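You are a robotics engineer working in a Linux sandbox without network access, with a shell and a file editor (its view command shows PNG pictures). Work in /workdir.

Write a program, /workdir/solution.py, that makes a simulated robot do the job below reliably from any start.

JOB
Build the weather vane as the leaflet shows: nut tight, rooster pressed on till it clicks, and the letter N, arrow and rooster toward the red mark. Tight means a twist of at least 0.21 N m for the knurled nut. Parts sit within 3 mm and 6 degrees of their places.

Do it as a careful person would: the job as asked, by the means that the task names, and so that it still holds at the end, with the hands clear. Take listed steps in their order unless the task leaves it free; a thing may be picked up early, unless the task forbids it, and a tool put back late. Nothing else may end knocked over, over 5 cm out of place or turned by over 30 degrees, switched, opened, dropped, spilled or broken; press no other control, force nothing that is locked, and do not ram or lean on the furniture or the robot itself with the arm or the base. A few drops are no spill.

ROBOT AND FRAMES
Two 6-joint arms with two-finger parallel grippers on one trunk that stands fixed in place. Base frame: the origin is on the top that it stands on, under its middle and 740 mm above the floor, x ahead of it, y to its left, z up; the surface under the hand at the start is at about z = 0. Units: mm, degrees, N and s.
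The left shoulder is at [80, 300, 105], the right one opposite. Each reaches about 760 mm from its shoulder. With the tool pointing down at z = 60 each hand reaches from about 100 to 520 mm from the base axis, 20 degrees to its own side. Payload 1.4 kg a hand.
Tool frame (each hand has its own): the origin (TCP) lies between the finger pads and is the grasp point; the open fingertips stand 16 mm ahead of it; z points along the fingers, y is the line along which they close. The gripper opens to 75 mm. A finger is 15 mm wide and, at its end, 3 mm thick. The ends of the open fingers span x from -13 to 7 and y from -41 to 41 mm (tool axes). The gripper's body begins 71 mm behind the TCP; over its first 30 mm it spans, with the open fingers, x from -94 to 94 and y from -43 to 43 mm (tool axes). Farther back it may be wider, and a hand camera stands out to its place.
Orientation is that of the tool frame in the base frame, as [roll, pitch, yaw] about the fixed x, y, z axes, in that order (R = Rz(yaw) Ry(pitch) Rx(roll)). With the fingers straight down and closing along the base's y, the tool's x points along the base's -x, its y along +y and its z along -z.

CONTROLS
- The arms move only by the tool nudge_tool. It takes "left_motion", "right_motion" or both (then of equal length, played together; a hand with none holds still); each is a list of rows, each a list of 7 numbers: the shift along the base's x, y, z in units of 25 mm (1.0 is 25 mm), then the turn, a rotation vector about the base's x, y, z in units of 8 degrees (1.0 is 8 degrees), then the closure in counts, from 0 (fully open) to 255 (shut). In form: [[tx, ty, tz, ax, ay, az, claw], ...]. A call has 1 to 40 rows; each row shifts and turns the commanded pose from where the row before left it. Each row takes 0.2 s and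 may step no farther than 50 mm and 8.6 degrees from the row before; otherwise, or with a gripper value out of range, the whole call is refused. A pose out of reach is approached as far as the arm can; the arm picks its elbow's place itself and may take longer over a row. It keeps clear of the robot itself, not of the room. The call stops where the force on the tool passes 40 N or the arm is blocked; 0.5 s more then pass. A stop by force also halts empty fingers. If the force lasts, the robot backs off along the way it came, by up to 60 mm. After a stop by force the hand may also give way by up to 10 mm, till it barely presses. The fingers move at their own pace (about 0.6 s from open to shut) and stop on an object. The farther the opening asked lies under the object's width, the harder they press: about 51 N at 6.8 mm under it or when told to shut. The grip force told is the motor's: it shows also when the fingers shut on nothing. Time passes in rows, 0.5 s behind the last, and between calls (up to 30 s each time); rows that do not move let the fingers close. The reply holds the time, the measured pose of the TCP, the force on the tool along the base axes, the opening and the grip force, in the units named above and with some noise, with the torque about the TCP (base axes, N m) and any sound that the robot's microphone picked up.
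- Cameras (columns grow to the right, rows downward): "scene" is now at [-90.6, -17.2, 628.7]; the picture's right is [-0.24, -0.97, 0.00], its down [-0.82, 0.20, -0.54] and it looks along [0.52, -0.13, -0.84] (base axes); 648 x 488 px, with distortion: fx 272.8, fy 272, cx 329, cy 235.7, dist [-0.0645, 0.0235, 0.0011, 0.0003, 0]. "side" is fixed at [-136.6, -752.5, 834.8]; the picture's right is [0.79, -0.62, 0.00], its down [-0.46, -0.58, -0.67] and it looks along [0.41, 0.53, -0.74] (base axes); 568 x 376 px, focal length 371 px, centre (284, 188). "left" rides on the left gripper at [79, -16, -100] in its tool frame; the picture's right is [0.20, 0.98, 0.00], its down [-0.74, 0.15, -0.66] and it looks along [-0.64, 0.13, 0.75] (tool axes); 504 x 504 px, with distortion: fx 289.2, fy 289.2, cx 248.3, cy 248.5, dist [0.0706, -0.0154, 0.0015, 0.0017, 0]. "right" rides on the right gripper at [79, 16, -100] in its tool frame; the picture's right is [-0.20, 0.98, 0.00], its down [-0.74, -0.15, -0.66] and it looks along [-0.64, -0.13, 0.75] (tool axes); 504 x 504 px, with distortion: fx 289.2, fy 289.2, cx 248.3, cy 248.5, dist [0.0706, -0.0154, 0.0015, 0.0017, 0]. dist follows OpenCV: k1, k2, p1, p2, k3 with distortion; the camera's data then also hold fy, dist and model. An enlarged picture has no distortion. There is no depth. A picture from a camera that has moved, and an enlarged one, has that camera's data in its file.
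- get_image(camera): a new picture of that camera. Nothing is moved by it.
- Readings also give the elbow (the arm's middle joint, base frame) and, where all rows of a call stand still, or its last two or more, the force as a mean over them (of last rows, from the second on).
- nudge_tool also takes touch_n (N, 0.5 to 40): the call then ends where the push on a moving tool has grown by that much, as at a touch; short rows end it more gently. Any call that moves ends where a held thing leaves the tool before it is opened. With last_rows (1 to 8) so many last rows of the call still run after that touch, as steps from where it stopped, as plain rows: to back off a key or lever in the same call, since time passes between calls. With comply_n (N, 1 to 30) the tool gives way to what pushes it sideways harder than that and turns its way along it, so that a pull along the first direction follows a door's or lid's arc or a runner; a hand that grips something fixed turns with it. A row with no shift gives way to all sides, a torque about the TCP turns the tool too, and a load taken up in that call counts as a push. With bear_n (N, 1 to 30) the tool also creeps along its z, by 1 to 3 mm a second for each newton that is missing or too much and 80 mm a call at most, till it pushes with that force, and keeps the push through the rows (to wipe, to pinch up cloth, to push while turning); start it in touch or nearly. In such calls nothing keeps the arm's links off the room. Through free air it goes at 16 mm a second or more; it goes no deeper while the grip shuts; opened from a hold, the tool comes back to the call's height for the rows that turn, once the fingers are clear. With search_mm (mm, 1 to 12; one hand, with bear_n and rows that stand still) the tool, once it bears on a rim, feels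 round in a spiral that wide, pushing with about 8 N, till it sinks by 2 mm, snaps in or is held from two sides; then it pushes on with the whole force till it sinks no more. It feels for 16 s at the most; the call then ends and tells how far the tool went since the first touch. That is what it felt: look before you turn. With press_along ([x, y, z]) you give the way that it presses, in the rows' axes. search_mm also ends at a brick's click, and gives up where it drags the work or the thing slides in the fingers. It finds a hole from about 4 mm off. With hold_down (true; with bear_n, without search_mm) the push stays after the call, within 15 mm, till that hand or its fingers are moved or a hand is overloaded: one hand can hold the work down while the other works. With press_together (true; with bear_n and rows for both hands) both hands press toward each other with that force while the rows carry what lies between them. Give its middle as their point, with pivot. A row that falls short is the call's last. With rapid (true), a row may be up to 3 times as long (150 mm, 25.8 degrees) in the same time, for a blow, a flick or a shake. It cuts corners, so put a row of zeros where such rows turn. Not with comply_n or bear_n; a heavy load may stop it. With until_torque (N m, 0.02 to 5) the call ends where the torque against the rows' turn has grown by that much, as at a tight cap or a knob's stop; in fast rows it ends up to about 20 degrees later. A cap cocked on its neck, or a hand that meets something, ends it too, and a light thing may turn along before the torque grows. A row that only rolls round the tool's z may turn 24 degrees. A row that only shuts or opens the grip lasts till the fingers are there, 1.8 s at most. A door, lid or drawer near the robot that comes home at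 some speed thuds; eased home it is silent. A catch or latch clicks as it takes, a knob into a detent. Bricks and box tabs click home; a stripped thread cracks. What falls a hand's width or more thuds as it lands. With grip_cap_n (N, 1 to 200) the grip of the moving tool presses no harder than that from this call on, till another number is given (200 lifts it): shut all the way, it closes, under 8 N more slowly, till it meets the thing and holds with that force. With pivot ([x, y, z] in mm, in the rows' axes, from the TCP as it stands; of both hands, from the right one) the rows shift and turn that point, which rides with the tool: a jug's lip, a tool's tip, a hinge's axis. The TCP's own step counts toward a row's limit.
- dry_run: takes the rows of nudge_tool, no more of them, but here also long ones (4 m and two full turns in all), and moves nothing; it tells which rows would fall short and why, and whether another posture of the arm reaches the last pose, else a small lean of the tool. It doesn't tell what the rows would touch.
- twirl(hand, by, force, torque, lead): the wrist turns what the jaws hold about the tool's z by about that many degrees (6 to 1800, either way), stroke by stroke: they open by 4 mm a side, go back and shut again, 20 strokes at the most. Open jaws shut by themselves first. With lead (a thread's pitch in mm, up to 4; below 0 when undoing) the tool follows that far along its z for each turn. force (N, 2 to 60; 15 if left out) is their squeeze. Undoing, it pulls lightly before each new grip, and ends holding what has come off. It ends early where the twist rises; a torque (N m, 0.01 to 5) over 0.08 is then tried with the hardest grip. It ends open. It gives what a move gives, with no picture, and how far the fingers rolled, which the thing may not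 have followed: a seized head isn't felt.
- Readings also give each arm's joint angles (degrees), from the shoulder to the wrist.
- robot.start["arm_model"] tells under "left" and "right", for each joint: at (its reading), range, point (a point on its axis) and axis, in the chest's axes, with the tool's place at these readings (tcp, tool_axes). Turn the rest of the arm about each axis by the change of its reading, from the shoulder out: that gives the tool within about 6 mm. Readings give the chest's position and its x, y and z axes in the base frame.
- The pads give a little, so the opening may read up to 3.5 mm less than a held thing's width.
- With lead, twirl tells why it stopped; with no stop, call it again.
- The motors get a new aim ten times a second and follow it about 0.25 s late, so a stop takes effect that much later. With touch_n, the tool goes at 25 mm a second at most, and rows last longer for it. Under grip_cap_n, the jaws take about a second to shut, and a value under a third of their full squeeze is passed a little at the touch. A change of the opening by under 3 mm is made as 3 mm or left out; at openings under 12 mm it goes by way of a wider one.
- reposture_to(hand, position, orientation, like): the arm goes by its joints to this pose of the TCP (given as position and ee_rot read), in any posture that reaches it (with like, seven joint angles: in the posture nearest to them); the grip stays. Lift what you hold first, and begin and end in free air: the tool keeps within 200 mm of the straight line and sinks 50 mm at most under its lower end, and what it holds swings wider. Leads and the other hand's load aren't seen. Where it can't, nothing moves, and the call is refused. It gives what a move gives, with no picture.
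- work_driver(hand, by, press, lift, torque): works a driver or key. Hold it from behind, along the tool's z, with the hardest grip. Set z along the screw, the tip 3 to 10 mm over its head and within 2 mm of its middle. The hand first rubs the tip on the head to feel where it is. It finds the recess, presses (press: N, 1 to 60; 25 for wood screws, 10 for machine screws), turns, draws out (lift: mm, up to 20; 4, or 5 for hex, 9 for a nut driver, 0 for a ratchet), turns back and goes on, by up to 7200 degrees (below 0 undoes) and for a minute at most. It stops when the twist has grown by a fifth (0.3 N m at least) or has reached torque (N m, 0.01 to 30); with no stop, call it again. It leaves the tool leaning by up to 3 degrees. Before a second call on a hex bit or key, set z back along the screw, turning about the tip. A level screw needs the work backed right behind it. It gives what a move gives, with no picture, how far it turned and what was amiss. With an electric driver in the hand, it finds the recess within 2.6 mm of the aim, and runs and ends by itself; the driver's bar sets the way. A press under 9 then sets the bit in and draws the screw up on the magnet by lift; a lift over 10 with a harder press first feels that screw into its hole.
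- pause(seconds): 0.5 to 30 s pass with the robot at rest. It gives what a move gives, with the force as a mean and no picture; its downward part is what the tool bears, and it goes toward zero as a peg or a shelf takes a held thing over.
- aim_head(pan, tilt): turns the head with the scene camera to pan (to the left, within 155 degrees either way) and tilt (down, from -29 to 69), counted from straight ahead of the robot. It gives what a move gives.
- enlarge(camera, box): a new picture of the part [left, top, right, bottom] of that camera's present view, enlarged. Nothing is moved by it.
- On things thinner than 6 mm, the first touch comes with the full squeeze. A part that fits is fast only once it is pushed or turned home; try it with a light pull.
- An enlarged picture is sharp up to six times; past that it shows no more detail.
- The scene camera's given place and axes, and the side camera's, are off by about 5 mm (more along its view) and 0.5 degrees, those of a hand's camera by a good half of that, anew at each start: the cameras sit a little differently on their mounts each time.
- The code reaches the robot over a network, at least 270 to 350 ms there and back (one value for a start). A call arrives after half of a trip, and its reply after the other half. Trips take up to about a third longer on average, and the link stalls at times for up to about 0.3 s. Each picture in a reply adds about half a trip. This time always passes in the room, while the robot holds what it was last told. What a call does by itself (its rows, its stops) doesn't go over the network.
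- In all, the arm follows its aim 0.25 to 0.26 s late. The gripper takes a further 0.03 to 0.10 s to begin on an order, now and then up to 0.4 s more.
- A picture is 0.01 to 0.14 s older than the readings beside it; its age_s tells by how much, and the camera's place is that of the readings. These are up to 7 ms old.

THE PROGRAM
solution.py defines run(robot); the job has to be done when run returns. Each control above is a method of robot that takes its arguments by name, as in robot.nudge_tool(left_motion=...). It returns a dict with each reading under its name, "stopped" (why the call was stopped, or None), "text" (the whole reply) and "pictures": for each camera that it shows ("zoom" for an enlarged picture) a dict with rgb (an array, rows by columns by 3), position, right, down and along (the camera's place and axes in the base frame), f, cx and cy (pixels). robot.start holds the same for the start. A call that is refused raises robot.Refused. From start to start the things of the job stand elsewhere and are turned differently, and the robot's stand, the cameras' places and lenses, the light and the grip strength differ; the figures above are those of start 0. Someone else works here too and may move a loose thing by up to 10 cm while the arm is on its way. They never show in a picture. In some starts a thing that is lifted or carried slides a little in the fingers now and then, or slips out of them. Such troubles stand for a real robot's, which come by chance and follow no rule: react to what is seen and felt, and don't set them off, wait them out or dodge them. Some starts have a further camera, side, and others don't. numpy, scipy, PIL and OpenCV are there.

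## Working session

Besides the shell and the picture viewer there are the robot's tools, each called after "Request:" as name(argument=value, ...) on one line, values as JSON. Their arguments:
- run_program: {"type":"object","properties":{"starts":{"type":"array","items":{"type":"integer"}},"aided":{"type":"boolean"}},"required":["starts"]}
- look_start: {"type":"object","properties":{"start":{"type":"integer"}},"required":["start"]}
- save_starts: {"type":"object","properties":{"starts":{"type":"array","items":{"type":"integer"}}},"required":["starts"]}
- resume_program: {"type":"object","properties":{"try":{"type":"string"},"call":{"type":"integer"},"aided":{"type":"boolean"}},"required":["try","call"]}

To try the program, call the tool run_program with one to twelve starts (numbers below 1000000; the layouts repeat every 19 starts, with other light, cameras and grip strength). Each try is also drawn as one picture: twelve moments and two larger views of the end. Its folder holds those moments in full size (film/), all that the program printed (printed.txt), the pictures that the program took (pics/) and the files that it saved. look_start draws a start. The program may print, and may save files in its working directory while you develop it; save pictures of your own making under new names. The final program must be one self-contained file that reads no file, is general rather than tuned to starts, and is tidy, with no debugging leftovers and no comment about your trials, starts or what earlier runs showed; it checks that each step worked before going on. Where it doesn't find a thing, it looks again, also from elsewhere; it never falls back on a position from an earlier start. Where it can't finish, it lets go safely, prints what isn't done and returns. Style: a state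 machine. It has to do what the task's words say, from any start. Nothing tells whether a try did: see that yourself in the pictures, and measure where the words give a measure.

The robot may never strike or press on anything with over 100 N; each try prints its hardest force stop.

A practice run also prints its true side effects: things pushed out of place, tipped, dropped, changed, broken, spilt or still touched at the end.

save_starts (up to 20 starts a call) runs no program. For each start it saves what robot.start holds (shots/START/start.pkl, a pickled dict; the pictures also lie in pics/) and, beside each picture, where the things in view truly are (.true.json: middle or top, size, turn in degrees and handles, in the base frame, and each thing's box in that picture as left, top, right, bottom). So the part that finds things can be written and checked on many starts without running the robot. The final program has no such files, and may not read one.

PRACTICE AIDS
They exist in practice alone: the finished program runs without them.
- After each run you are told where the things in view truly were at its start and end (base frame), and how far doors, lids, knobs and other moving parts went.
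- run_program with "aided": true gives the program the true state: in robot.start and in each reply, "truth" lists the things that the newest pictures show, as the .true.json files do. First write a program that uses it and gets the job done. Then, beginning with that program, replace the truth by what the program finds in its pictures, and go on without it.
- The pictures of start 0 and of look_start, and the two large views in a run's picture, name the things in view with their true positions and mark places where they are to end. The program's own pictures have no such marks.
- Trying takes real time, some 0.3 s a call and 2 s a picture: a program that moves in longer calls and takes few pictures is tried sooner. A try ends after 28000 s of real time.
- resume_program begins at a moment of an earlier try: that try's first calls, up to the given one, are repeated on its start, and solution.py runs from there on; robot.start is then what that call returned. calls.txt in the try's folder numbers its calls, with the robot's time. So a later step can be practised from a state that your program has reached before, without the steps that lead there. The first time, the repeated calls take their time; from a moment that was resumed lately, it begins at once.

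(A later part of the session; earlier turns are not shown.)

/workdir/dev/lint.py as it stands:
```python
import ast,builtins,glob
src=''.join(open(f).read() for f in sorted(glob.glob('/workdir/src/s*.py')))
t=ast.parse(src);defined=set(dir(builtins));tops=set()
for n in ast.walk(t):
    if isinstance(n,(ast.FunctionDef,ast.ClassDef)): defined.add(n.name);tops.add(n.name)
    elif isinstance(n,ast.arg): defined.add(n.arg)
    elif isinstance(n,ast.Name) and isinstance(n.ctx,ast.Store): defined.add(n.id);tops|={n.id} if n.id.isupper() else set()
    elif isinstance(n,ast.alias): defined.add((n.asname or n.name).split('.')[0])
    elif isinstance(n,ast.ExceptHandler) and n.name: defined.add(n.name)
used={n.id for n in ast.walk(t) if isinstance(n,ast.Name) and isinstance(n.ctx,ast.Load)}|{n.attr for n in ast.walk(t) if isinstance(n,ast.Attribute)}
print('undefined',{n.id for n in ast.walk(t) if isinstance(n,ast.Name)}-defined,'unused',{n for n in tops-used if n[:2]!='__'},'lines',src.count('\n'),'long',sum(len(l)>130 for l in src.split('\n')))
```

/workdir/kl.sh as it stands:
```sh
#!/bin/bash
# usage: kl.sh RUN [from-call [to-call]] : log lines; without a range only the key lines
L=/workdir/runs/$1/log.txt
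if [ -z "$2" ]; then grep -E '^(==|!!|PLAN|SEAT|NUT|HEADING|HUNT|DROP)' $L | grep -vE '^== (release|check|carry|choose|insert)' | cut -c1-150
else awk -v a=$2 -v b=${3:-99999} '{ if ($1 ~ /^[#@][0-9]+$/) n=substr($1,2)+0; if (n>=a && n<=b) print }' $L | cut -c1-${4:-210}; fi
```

```bash
cd /workdir && cat src/s55_grips.py
```

```text
# ---------------------------------------------------------------- the leaflet's steps and how each part can be held

ANY_TURN = range(0, 360, 15)
QUARTERS = (0, 90, 180, 270)
MAST_TIP = 176
SIDEWAYS = (82, 90, 104, 118, 132, -48, -62, -76, -90, -104)  # tilts for parts that lie on their side
STANDOFF = shift(z=-50)
HOVER = 12  # how far over its berth a part is brought
DETOUR, HAND_OVER = 2, 3  # the costs of setting a part down on its way, and of passing it from hand to hand


class Hold:
    """A grip on a part: the tool's pose in the part's frame, the part's width there, and how unwelcome the grip is.

    Only a firm hold will do for putting the part in its final place.
    """
    further = 0  # how far the fingertips are sent on before they shut, to be sure that they are down on the ground

    def __init__(self, name, tool, width, spare, cost, firm):
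        self.name, self.tool, self.width, self.cost, self.firm = name, tool, width, cost, firm
        self.opening = min(width + spare, 75)

    def tightness(self):
        """The cost of how near the open hand comes to the part itself; it is infinite where they would touch."""
        points = as_balls(carry(inverse(self.tool), SHAPES[self.name].hull(4)), 0)
        hand, body = (gaps(balls, points).min() for balls in (hand_balls("right", self.opening), BODY_BALLS))
        return max(1 - body / 22, 0) ** 2 if hand > 1.5 and body > 7 else np.inf

    @functools.lru_cache(None)
    def shortfall(self, height):
        """How far above its seat, at this height on the mast, the hand has to stop before its palm meets the tip."""
        balls = place_balls(self.tool[:3, 3] + height * UP, self.tool[:3, :3], BODY_BALLS)
        rises = np.arange(0, 200, 2)
        apart = SHAPES["mast"].solids[-1].distance(balls[:, :3] + rises[:, None, None] * UP) - balls[:, 3]
        return rises[np.argmax(apart.min(1) > 4)]


def holds(name, centres, yaws, tilts, aheads, width, spare=24, best=35, cost=0.0, firm=True, slant=0):
    """A family of holds; the first centre, the first depth and the best tilt are the most welcome."""
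    return [Hold(name, pose(ry(slant), centre) @ tool_pose((0, 0, 0), yaw, tilt) @ shift(z=-ahead), width, spare,
                 cost + 0.1 * k + 0.15 * n + abs(abs(tilt) - best) / 80, firm)
            for k, centre in enumerate(centres) for yaw in yaws for tilt in tilts for n, ahead in enumerate(aheads)]


def heights(*zs, x=0.0):
    return [(x, 0, z) for z in zs]


def all_round(thickness, face, *spans):
    """Families of holds from any side for a flat part that has fallen: by its faces at a point, or across a span.

    A span is a middle (x, z), a width and its slant from level; the fingertips stay just clear of what the part lies on.
    """
    yield [face], (0, 180), range(-165, 181, 15), (4, 12, 20), thickness, 14, 30, 2, False
    for (x, z, width, slant), tilt in itertools.product(spans, range(-165, 181, 15)):
        cosine, sine = np.abs(rz(tilt)[:2, 0])
        aheads = [15 + (clear - thickness / 2 + 6 * cosine) / sine for clear in (1.4, 2.6)] if sine > 0.7 else [10]
        yield [(x, 0, z)], (90, 270), [tilt], aheads, width, 12, 90, 2, True, slant


def end_to_end(height, ahead):
    """Families of holds on the two ends of a round part that lies on its side."""
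    return [(heights(height / 2), [90], [0], [ahead], height, 18, 0, 3, False, 90)]


def resting(shape, rot):
    """A shape's pose when it lies on the table like this, with its middle over the origin."""
    points = shape.hull(2) @ rot.T
    return pose(rot, -np.r_[(points.min(0) + points.max(0))[:2] / 2, points[:, 2].min()])


class Part:
    """A step of the leaflet: the part goes to its seat on the host, which it first meets at the entry height above it.

    It looks the same at the given turns, and after a fall it lies tipped by one of the given angles. In its slot on the
    holder it has so much play that the fingers may meet it at one of the skews, and turn it as they shut.
    The awkward holds are kept for when it has fallen.
    """

    def __init__(self, name, host, seat, entry, same, tipped, *families, awkward=(), skews=()):
        self.name, self.host, self.seat, self.entry, self.same, self.skews = name, host, seat, entry, same, skews
        self.holds, self.awkward = ([hold for family in some for hold in holds(name, *family)] for some in (families, awkward))
        for hold in self.awkward:
            hold.further = 4
        self.rests = [resting(SHAPES[name], rx(angle)) for angle in tipped]
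        self.size = max(norm(carry(rest, SHAPES[name].hull())[:, :2]).max() for rest in self.rests)
        self.colour = int(SHAPES[name].sharp[0, 12])
        ends = [np.eye(4)] + [pose(rx(180), SHAPES[name].hull()[:, 2].max() * UP)] * SHAPES[name].round
        self.symmetries = np.array([end @ spin(turn) for end in ends for turn in same])


def on_mast(name, height, same, tipped, *families, awkward=()):
    return Part(name, "mast", shift(z=height), MAST_TIP - height, same, tipped, *families, awkward=awkward)


def on_cross(name, bearing, turn, edges, same=(0,)):
    """A letter is held by its faces or by its edges, which lie at these two places along it."""
    return Part(name, "cross", spin(bearing) @ shift(85.2, 0, 18) @ spin(turn - bearing), 13, same, (90, -90),
                (heights(22, 16), (0, 180), range(-20, 72, 4), (4, 9), 6, 24, 30),
                (heights(17, x=np.mean(edges)), (90, 270), range(-20, 72, 4), (6, 10), np.ptp(edges), 15, 33, 0.3),
                awkward=all_round(6.2, (0, 0, 22), (0, 4, 29.8, 0), (0, -8.5, 10, 0), (np.mean(edges), 36, np.ptp(edges), 0),
                                  (14.5, 21.3, 42.3, 90), (-14.5, 21.3, 42.3, 90)))


TILTS = [*range(-30, 76, 4), *SIDEWAYS]
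PARTS = {part.name: part for part in (
    Part("mast", "base", shift(z=55.5), 32, QUARTERS, [93.7],
         (heights(60, 45, 75, 90, 105), [0], range(24, 92, 4), (0, 10), 12, 28, 62),
         awkward=[(heights(50, 80, 110), [0], (*SIDEWAYS[1:], -118), (10, 13), 12, 18, 62, 1)]),
    on_mast("sleeve", 5, ANY_TURN, (0, 90), (heights(16), [0], TILTS, [5], 28), awkward=end_to_end(25, 8)),
    on_mast("large ball", 30, ANY_TURN, (0, 35, 55, 72, 90), (heights(25), [0], TILTS, [3], 56), awkward=end_to_end(50.2, 0)),
    on_mast("cross", 80, QUARTERS, (0, 180), (heights(18), [0], TILTS, [11], 24.8),
            ([(45, 0, 4), (64, 0, 4)], (0, 180), (0, 20, 40, 140, 160, 180, 200), [11], 7.7, 24, 20, 1, False)),
    on_cross("S", 180, 0, (-14.9, 15)), on_cross("N", 0, 0, (-15, 15)),
    on_cross("W", 90, 90, (-20.2, 20.2), (0, 180)), on_cross("E", 270, 90, (-13.2, 14.8)),
    on_mast("small ball", 104, ANY_TURN, (0, 48, 70, 90), (heights(16), [0], TILTS, [5], 40), awkward=end_to_end(31.8, 2)),
    on_mast("nut", 142, ANY_TURN, (0, 90), (heights(9), [0], TILTS, [12], 30.7, 24, 30), awkward=end_to_end(14, 8)),
    on_mast("arrow", 150, (0,), (0, 90, -90), (heights(39), (90, 270), TILTS, [9], 21.8, 24, 40),
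            (heights(22), (0, 180), TILTS, [6], 21.7, 24, 30, 0.3),
            ([(55, 0, 24), (-48, 0, 24)], (0, 180), range(-30, 50, 10), [6], 7.6, 24, 20, 1, False),
            awkward=all_round(7.6, (70, 0, 24), (40, 24, 7.6, 90), (-35, 24, 7.6, 90), (85, 24, 7.6, 90), (-95, 24, 37.8, 90))),
    Part("rooster", "arrow", shift(z=46), 12, (0,), (90, -90),
         (heights(40, 33, 47, 27), (0, 180), range(22, 80, 2), (4, 9, 14), 8, 24, 50),
         ([(23, 0, 70), (-27, 0, 72)], (0, 180), range(-20, 70, 10), [8], 8, 24, 30, 1, False),
         awkward=all_round(7.9, (0, 0, 40), (22.1, 64, 19.5, 12), (0, 39, 32, 90), (0, -7, 14, 0), (0, 3, 25.9, 0)), skews=(-8, -4, 4, 8)))}


# ---------------------------------------------------------------- choosing arm, hold and way

class Berth:
    """Where a part can be put: a seat on a host (None is the table), met at the entry height, with its turns' costs.

    A part that is not to stand upright there has a rest. At a berth that is aloft, the other hand takes it over.
    """

    def __init__(self, host, seat, entry, turns, final=False, rest=np.eye(4), aloft=False):
        self.host, self.seat, self.entry, self.turns = host, seat, entry, turns
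        self.final, self.rest, self.aloft = final, rest, aloft

    def pose(self):
        return self.host.pose() @ self.seat if self.host else self.seat

    def place(self, turn=0):
        """The pose of a part that has been put here."""
        return self.pose() @ spin(turn) @ self.rest

    def threaded(self):
        return self.host is not None and self.host.name == "mast"

    def mouth(self):
        """The height over the seat at which the host ends."""
        return self.entry if self.threaded() else 0

    def shortfall(self, hold):
        return hold.shortfall(self.seat[2, 3]) if self.threaded() else 0

    def deep_enough(self, hold):
        """The height over the seat from which a part that is let go finds the rest of its way."""
        return self.shortfall(hold) + 8 if self.threaded() else 0.5 * self.entry

    def receive(self, thing, turn):
        """The thing has been put here; a turn that makes no difference to it is left out."""
        seat = self.seat if self.host and turn in PARTS[thing.name].same else self.seat @ spin(turn)
        thing.put(self.host, seat @ self.rest, (0.5, 0.5, 0.7, 1.2, 1.2, 2.5) if self.host else ON_TABLE, self.entry)


class End:
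    """One end of a carry for one arm: for each hold, the ways (lists of tool poses) by which that end can be served."""

    def __init__(self, arm, space, holds, turns, ways, costs, spare=None, least=3.5):
        self.space, self.holds, self.turns, self.spare, self.least, self.known = space, holds, list(turns), spare, least, {}
        self.joints, room = backward(arm.hand, ways), arm.room(ways).min(-1)
        twisted = np.square(self.joints[..., 4:] / 100).sum(-1).max(-1)
        self.costs = np.where(room > least, costs + 2 * np.maximum(1 - room / 18, 0) ** 2 + 0.5 * twisted, np.inf)
        self.bounds = self.costs.min(1)

    def best(self, k):
        """The least cost for a hold, now with clearance, and the turn that has it."""
        if k not in self.known:
            hold, best = self.holds[k], (np.inf, None)
            for n in np.argsort(self.costs[k]):
                if self.costs[k, n] < best[0] - 0.05 and self.costs[k, n] + hold.tightness < best[0] - 0.05:
                    gap = hold.opening if self.spare is None else min(hold.width + self.spare, 75)
                    clear = self.space.clearance(self.joints[k, n], gap, 4).min()
                    cost = self.costs[k, n] + hold.tightness + 2 * max(1 - clear / 20, 0) ** 2
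                    if clear > self.least and cost < best[0]:
                        best = cost, self.turns[n]
            self.known[k] = best
        return self.known[k]

    def varied(self, count=None):
        """The best among so many first holds as (cost, hold, turn), without those that are much like a better one."""
        kept = []
        for cost, k in sorted((self.best(k)[0] + hold.cost, k) for k, hold in enumerate(self.holds[:count])):
            if cost < np.inf and all(norm(difference(self.holds[k].tool, other.tool)) > 14 for _, other, _ in kept):
                kept.append((cost, self.holds[k], self.best(k)[1]))
        return kept


def approach(grips):
    return [grips @ STANDOFF, grips @ shift(z=-22), grips]


def pick_end(arm, space, part, holds, where, entry, costs):
    """The turns of this end are sides: a frame in which the part looks the same, and a skew."""
    sides = list(itertools.product(part.symmetries, (0, *part.skews) if entry > 0 else [0]))
    frames = np.array([where @ symmetry @ spin(skew) for symmetry, skew in sides])
    grips = frames @ np.array([hold.tool for hold in holds])[:, None]
    ways = np.stack([*approach(grips), shift(z=entry + 10) @ grips], 2)
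    return End(arm, space, holds, sides, ways, np.add(costs, [abs(skew) / 6 for _, skew in sides]))


def place_end(arm, space, holds, berth, least=3.5):
    goals = about(berth.pose(), berth.turns, berth.rest @ np.array([hold.tool for hold in holds])[:, None])
    shortfalls = np.array([[berth.shortfall(hold)] for hold in holds])
    low, high = goals.copy(), shift(z=berth.entry + 10) @ goals
    low[..., 2, 3] += shortfalls
    ways = np.stack([high, (low + high) / 2, low, low @ shift(z=-35)], 2)
    unfit = np.array([[np.inf if berth.final and not hold.firm else 0] for hold in holds])
    return End(arm, space, holds, berth.turns, ways, shortfalls / 25 + unfit + list(berth.turns.values()), 12, least)


class Leg:
    """One carry: which arm takes the part, with which hold, from which side, to which berth and at which turn there."""

    def __init__(self, cost=np.inf, arm=None, hold=None, side=None, berth=None, turn=0):
        self.cost, self.arm, self.hold, self.side, self.berth, self.turn = cost, arm, hold, side, berth, turn


def price(leg):
    return leg.cost


def best_leg(picks, places, berth, limit=np.inf):
    """The cheapest carry between two ends, each given for both arms; its cost is infinite if none is under the limit."""
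    best = Leg()
    options = [(pick.bounds[k] + places[arm].bounds[k] + hold.cost, arm.hand, k, arm, hold)
               for arm, pick in picks.items() for k, hold in enumerate(pick.holds)]
    for bound, _, k, arm, hold in sorted(options):
        if bound >= min(best.cost, limit):
            break
        first, side = picks[arm].best(k)
        if first + places[arm].bounds[k] + hold.cost < min(best.cost, limit):
            second, turn = places[arm].best(k)
            if first + second + hold.cost < min(best.cost, limit):
                best = Leg(first + second + hold.cost, arm, hold, side, berth, turn)
    return best


def table_places(rig, thing, rest):
    """Clear places for a part with this rest on the table, the best first."""
    solids, points = rig.solids(thing) + STAND, carry(rest, thing.shape.hull(15))
    same = PARTS[thing.name].same if lean(rest) < 1 else (0,)
    found = []
    for spot, turn in itertools.product(grid(range(220, 580, 50), range(-500, 501, 50), 0), range(0, 360 // len(same), 30)):
        seat = pose(rz(turn), spot)
        if (clear := min(solid.distance(carry(seat, points)).min() for solid in solids)) > 25:
            cost = norm(spot - rig.things["base"].pose()[:3, 3] / 2 - (150, 0, 0)) / 8 - min(clear, 70)
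            found.append((cost, Berth(None, seat, 0, dict.fromkeys(same, 0), rest=rest)))
    return [berth for _, berth in sorted(found, key=lambda entry: entry[0])[:80]]


def resting_places(rig, part):
    """Berths at which a part can be stood up, to be taken again in another way."""
    holder = rig.things["holder"]
    if part.name in LETTER_OUTLINES:
        return [Berth(holder, SLOTS["mast"] @ spin(turn), 13, {0: 0}) for turn in ANY_TURN]
    if part.name in SLOTS:
        return [Berth(holder, SLOTS[part.name], part.entry, {turn: 0}) for turn in (0, 180)]
    return table_places(rig, rig.things[part.name], np.eye(4))


def lying_places(rig, part):
    for rest in part.rests:
        if abs(lean(rest) - 90) < 5:
            yield from table_places(rig, rig.things[part.name], rest)


@functools.lru_cache
def meeting_poses(hand):
    """Poses at which a hand may hold a part out to the other hand."""
    options = grid((190, 260, 330, 400), (-110, -40, 30), (150, 220, 290), (20, 50, 80, 110), (15, 40, 65), (0, -45, 45, -90, 90))
    return np.array([tool_pose((x, y * SIDE[hand], z), yaw * SIDE[hand], tilt) @ spin(roll) for x, y, z, yaw, tilt, roll in options])


def meeting(giver, taker, given, taken, solids):
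    """The cost and the part's pose of the best place where the two hands can hold it like this at the same time."""
    tools = meeting_poses(giver.hand)
    places = tools @ inverse(given.tool)
    grips = np.stack(approach(places @ taken.tool), 1)
    room = np.minimum(giver.room(tools), taker.room(grips).min(1))
    costs = np.where(room > 8, 2 * np.maximum(1 - room / 35, 0) ** 2 + 0.3 * (1 - places[:, 2, 2]), np.inf)
    load = as_balls(carry(inverse(given.tool), SHAPES[given.name].hull(10)), 3)
    space = Space(giver.hand, given.opening, solids, load=load, floor=LOW_THINGS)
    for k in np.argsort(costs)[:min(np.isfinite(costs).sum(), 120)]:
        joints = backward(giver.hand, np.array(approach(tools[k])))
        if space.clearance(joints).min() > 25:
            other = Space(taker.hand, taken.opening, solids, joints[2:], other_gap=given.width)
            if other.clearance(backward(taker.hand, grips[k])).min() > 9:
                return costs[k], places[k]
    return np.inf, None


def hands_apart(given, taken):
    """The distance between two hands that hold the same part, the second one with its fingers open."""
    first, second = (place_balls(hold.tool[:3, 3], hold.tool[:3, :3], hand_balls("right", gap))
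                     for hold, gap in ((given, given.width), (taken, taken.opening)))
    return gaps(first, second).min()


def best_hand_over(rig, picks, places, solids, limit=np.inf):
    """The cheapest carry to a place in the air from which the other hand brings the part to the second end."""
    best = Leg()
    for giver, pick in picks.items():
        taker, usual = rig.other(giver), len(PARTS[pick.holds[0].name].holds)
        pairs = [(first + second + HAND_OVER, given, side, taken) for (first, given, side), (second, taken, _)
                 in itertools.product(pick.varied(), places[taker].varied(usual)) if hands_apart(given, taken) > 13]
        for cost, given, side, taken in sorted(pairs, key=lambda pair: pair[0])[:40]:
            more, where = meeting(giver, taker, given, taken, solids) if cost + 0.5 < limit else (np.inf, None)
            if cost + more < limit:
                berth = Berth(None, shift(*where[:3, 3] - HOVER * UP), 0, {0: 0}, rest=pose(where[:3, :3]), aloft=True)
                best, limit = Leg(cost + more, giver, given, side, berth), cost + more
    return best


class Way:
    """Plans how a part gets from where it is to a berth; holds like those of the shunned legs are avoided."""

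    def __init__(self, rig, part, shunned):
        self.rig, self.part, self.shunned, thing = rig, part, shunned, rig.things[part.name]
        fallen = thing.parent is None and (lean(thing.pose()) > 10 or part.name in SLOTS)
        self.holds = part.holds + part.awkward if fallen else part.holds
        if isinstance(giver := thing.parent, Arm):
            taker = rig.other(giver)
            beside = Space(taker.hand, 75, self.solids(), [giver.true_joints()], other_gap=giver.gap)
            self.source = self.picks(self.holds, thing.pose(), -10, {taker: beside})
        else:
            self.source = self.picks(self.holds, thing.pose(), thing.entry, self.spaces())

    def solids(self):
        return self.rig.solids(self.rig.things[self.part.name])

    def spaces(self):
        return {arm: Space(arm.hand, 75, self.solids()) for arm in self.rig.arms.values()}

    def picks(self, holds, where, entry, spaces):
        def dislike(arm, hold):
            return 2 * sum(leg.arm is arm and norm(difference(leg.hold.tool, hold.tool)) < 14 for leg in self.shunned)

        return {arm: pick_end(arm, space, self.part, holds, where, entry, [[dislike(arm, hold)] for hold in holds])
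                for arm, space in spaces.items()}

    def places(self, berth):
        return {arm: place_end(arm, space, self.holds, berth) for arm, space in self.spaces().items()}

    def first_leg(self, goal, limit=np.inf):
        """A carry straight to the goal or, where that is much easier, to a rest or the other hand; it costs the whole way."""
        target = self.places(goal)
        best, least = best_leg(self.source, target, goal, limit), min(end.bounds.min() for end in target.values())
        if least == np.inf:
            return best
        for berth in resting_places(self.rig, self.part):
            if (spare := min(best.cost - 0.1, limit) - DETOUR) < least + 0.5:
                break
            if (first := best_leg(self.source, self.places(berth), berth, spare - least)).arm:
                onward = self.picks(self.part.holds, berth.place(), berth.entry, self.spaces())
                first.cost += DETOUR + best_leg(onward, target, goal, spare - first.cost).cost
                best = min(best, first, key=price)
        if min(best.cost, limit) > least + HAND_OVER + 1.5:
            best = min(best, best_hand_over(self.rig, self.source, target, self.solids(), min(best.cost, limit)), key=price)
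        return best

    def legs(self, goal):
        """The first leg to the goal; then those by which the part is at least stood up, or laid in the open."""
        yield self.first_leg(goal)
        if not any(end.varied() for end in self.source.values()):
            return
        berths = resting_places(self.rig, self.part)
        yield from (best_leg(self.source, self.places(berth), berth) for berth in berths)
        yield from (best_hand_over(self.rig, self.source, self.places(berth), self.solids()) for berth in berths[:12:3] + berths[1:2])
        yield from (best_leg(self.source, self.places(berth), berth) for berth in lying_places(self.rig, self.part))

    def next_leg(self, goal):
        return next((leg for leg in self.legs(goal) if leg.arm), None)


def openness(solids, spots):
    """How wide a cone over each of these spots is free for a hand; 1 is open ground."""
    rises = np.array([25, 55, 100, 140])
    return np.min([solid.distance(spots[:, None] + rises[:, None] * UP) / rises for solid in solids], (0, 2)).clip(max=1)


def shoves(rig, thing):
    """Pushes that take a part toward open ground, drawn at random: cost, the tool's first pose, its gap, and the shift."""
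    points, solids = carry(thing.pose(), thing.shape.hull(3)), rig.solids(thing) + STAND
    middle, lengths = np.r_[points.mean(0)[:2], 0], np.arange(0, 121, 10)
    for frame in (pose(rz(bearing), middle) for bearing in range(0, 360, 10)):
        shifts, local = lengths[:, None] * frame[:3, 0], carry(inverse(frame), points)
        clear = np.min([solid.distance(points + shifts[:, None] + 2 * UP) for solid in solids], (0, 2))
        spots = middle + shifts + points[:, 2].min() * UP
        gains = openness(solids, spots) + lengths / 1500 - shoulder_distance(spots).clip(450) / 500
        useful = np.flatnonzero(np.cumprod(clear > min(clear[0] - 1, 0)) * (gains > gains[0] + 0.04))
        lane = local[np.abs(local[:, 1]) < 9]
        rear = lane[lane[:, 0] < lane[:, 0].min() + 8].min(0) * (1, 0, 1)
        for k in rig.random.choice(useful, 500) if len(useful) else ():
            yaw, sway = rig.random.uniform(0, 360), rig.random.normal(size=3) * (18, 18, 0)
            tool, gap = pose(from_rotvec(sway)) @ tool_pose((0, 0, 0), yaw), 16 if abs(wrap(yaw, 180)) < 25 else 0
            tips = carry(tool, grid((-8, 5.5), (-gap / 2 - 3, gap / 2 + 3), 15.5))
            at = rear + (-6, 0, rig.random.uniform(1.5, 3.5)) - (tips[:, 0].max(), tips[:, 1].mean(), tips[:, 2].min())
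            yield norm(sway) / 300 - gap / 100 + gains[0] - gains[k], frame @ shift(*at) @ tool, gap, shifts[k]


def plan_shove(rig, thing):
    """A leg that puts the fingertips behind a part, and the shift by which they push it, if there is any."""
    spaces = {arm: Space(arm.hand, 75, rig.solids(thing)) for arm in rig.arms.values()}
    for (_, tool, gap, push), arm in itertools.product(sorted(shoves(rig, thing), key=lambda shove: shove[0]), spaces):
        way = np.array(approach(tool) + [shift(*push * share) @ tool for share in (0.25, 0.5, 0.75, 1)])
        if arm.room(way).min() > 5 and spaces[arm].clearance(backward(arm.hand, way), gap, 4).min() > 4:
            hold = Hold(thing.name, inverse(thing.pose()) @ tool, gap, 0, 0, False)
            if hold.tightness < np.inf:
                return Leg(0, arm, hold, (np.eye(4), 0)), push


def plan_placing(rig, leg, berths):
    """The leg once more, for the hold as it has turned out, to the first of the berths that is in reach, if any is."""
    arm, hold = leg.arm, copy.copy(leg.hold)
    hold.tool = inverse(arm.load.relative())
    space = Space(arm.hand, 75, rig.solids(arm.load))
    for berth in berths:
        cost, turn = place_end(arm, space, [hold], berth, -1).best(0)
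        if turn is not None:
            return Leg(cost, arm, hold, None, berth, turn)
```

```bash
cd /workdir && ls runs | tail -12; ./kl.sh 041_start113 | head -40; python3 dev/lint.py
```

```text
040_start104
040_start105
040_start106
040_start107
041_start101
041_start106
041_start108
041_start109
041_start110
041_start111
041_start112
041_start113
== wake mast call 0 t0 real0
== survey mast call 2 t6 real8
== pick mast call 57 t105 real168
PLAN mast right tilt 64 w 12 cost 0.1 turn 90 skew 0 -> base final [ 389. -207. 56.]
PLAN mast right tilt 64 w 12 cost 0.1 turn 90 skew None -> base final [ 388. -207. 55.]
SEAT mast [-0.26 0.27 -0.17 0.04 0.02 2.84] mast 2.8
== pick sleeve call 152 t227 real442
PLAN sleeve right tilt 46 w 28 cost 3.7 turn 105 skew 0 -> mast final [ 389. -207. 60.]
PLAN sleeve right tilt 48 w 28 cost 3.2 turn 105 skew None -> mast final [ 389. -207. 60.]
SEAT sleeve [ 0.34 0.09 0.54 0.58 0.19 -0.01] mast -0.2
== pick large ball call 179 t310 real590
PLAN large ball right tilt 46 w 56 cost 2.5 turn 105 skew 0 -> mast final [ 389. -207. 85.]
PLAN large ball right tilt 47 w 56 cost 1.8 turn 105 skew None -> mast final [ 388. -207. 86.]
SEAT large ball [-0.21 -0.08 -1.22 0.29 -0.35 -0.09] mast 0.7
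== pick cross call 219 t380 real716
PLAN cross right tilt 38 w 24.8 cost 0.4 turn 90 skew 0 -> mast final [ 388. -208. 136.]
PLAN cross right tilt 38 w 24.8 cost 0.2 turn 90 skew None -> mast final [ 389. -208. 136.]
SEAT cross [-0.23 0.06 -0.69 0.02 0.1 -0.88] mast -0.7 cross -1.6
== pick S call 251 t441 real830
PLAN S right tilt 36 w 6 cost 2.4 turn 0 skew 0 -> cross final [ 391. -122. 153.]
PLAN S right tilt 35 w 6 cost 1.6 turn 0 skew None -> cross final [ 391. -122. 153.]
SEAT S [ 0.2 -0.14 0.05 -0.53 -1.1 -1.95] mast 0.5 cross 2.3
== pick N call 428 t654 real1460
PLAN N right tilt 28 w 6 cost 2.7 turn 0 skew 0 -> holder rest [271. -3. 44.]
PLAN N right tilt 28 w 6 cost 0.0 turn 0 skew None -> holder rest [271. -3. 44.]
SEAT N [ 0.25 -0.5 -0.5 -0.87 0. 0.73] mast 0.5 cross 2.3
== pick N call 467 t720 real1588
PLAN N right tilt 32 w 30 cost 0.7 turn 0 skew 0 -> cross final [ 392. -292. 156.]
PLAN N right tilt 32 w 30 cost 0.0 turn 0 skew None -> cross final [ 392. -292. 156.]
SEAT N [-0.23 0.16 -0.45 0.06 0.12 -0.5 ] mast 0.4 cross 0.8
== pick W call 497 t773 real1694
PLAN W right tilt 32 w 6 cost 0.0 turn 0 skew 0 -> cross final [ 473. -207. 154.]
PLAN W right tilt 32 w 6 cost 0.0 turn 0 skew None -> cross final [ 473. -207. 154.]
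SEAT W [-0.05 0. -0.22 -0.33 0.56 2.8 ] mast 1.2 cross 2.1
== pick E call 528 t829 real1807
PLAN E left tilt 28 w 6 cost 2.8 turn 0 skew 0 -> holder rest [270. -1. 44.]
PLAN E left tilt 28 w 6 cost 0.1 turn 0 skew None -> holder rest [269. -0. 44.]
SEAT E [-0.09 -0.24 0.12 0.32 0.17 -1.03] mast 1.2 cross 2.1
== pick E call 559 t879 real1897
PLAN E right tilt 32 w 6 cost 0.4 turn 0 skew 0 -> cross final [ 302. -208. 155.]
undefined set() unused set() lines 2942 long 11
```

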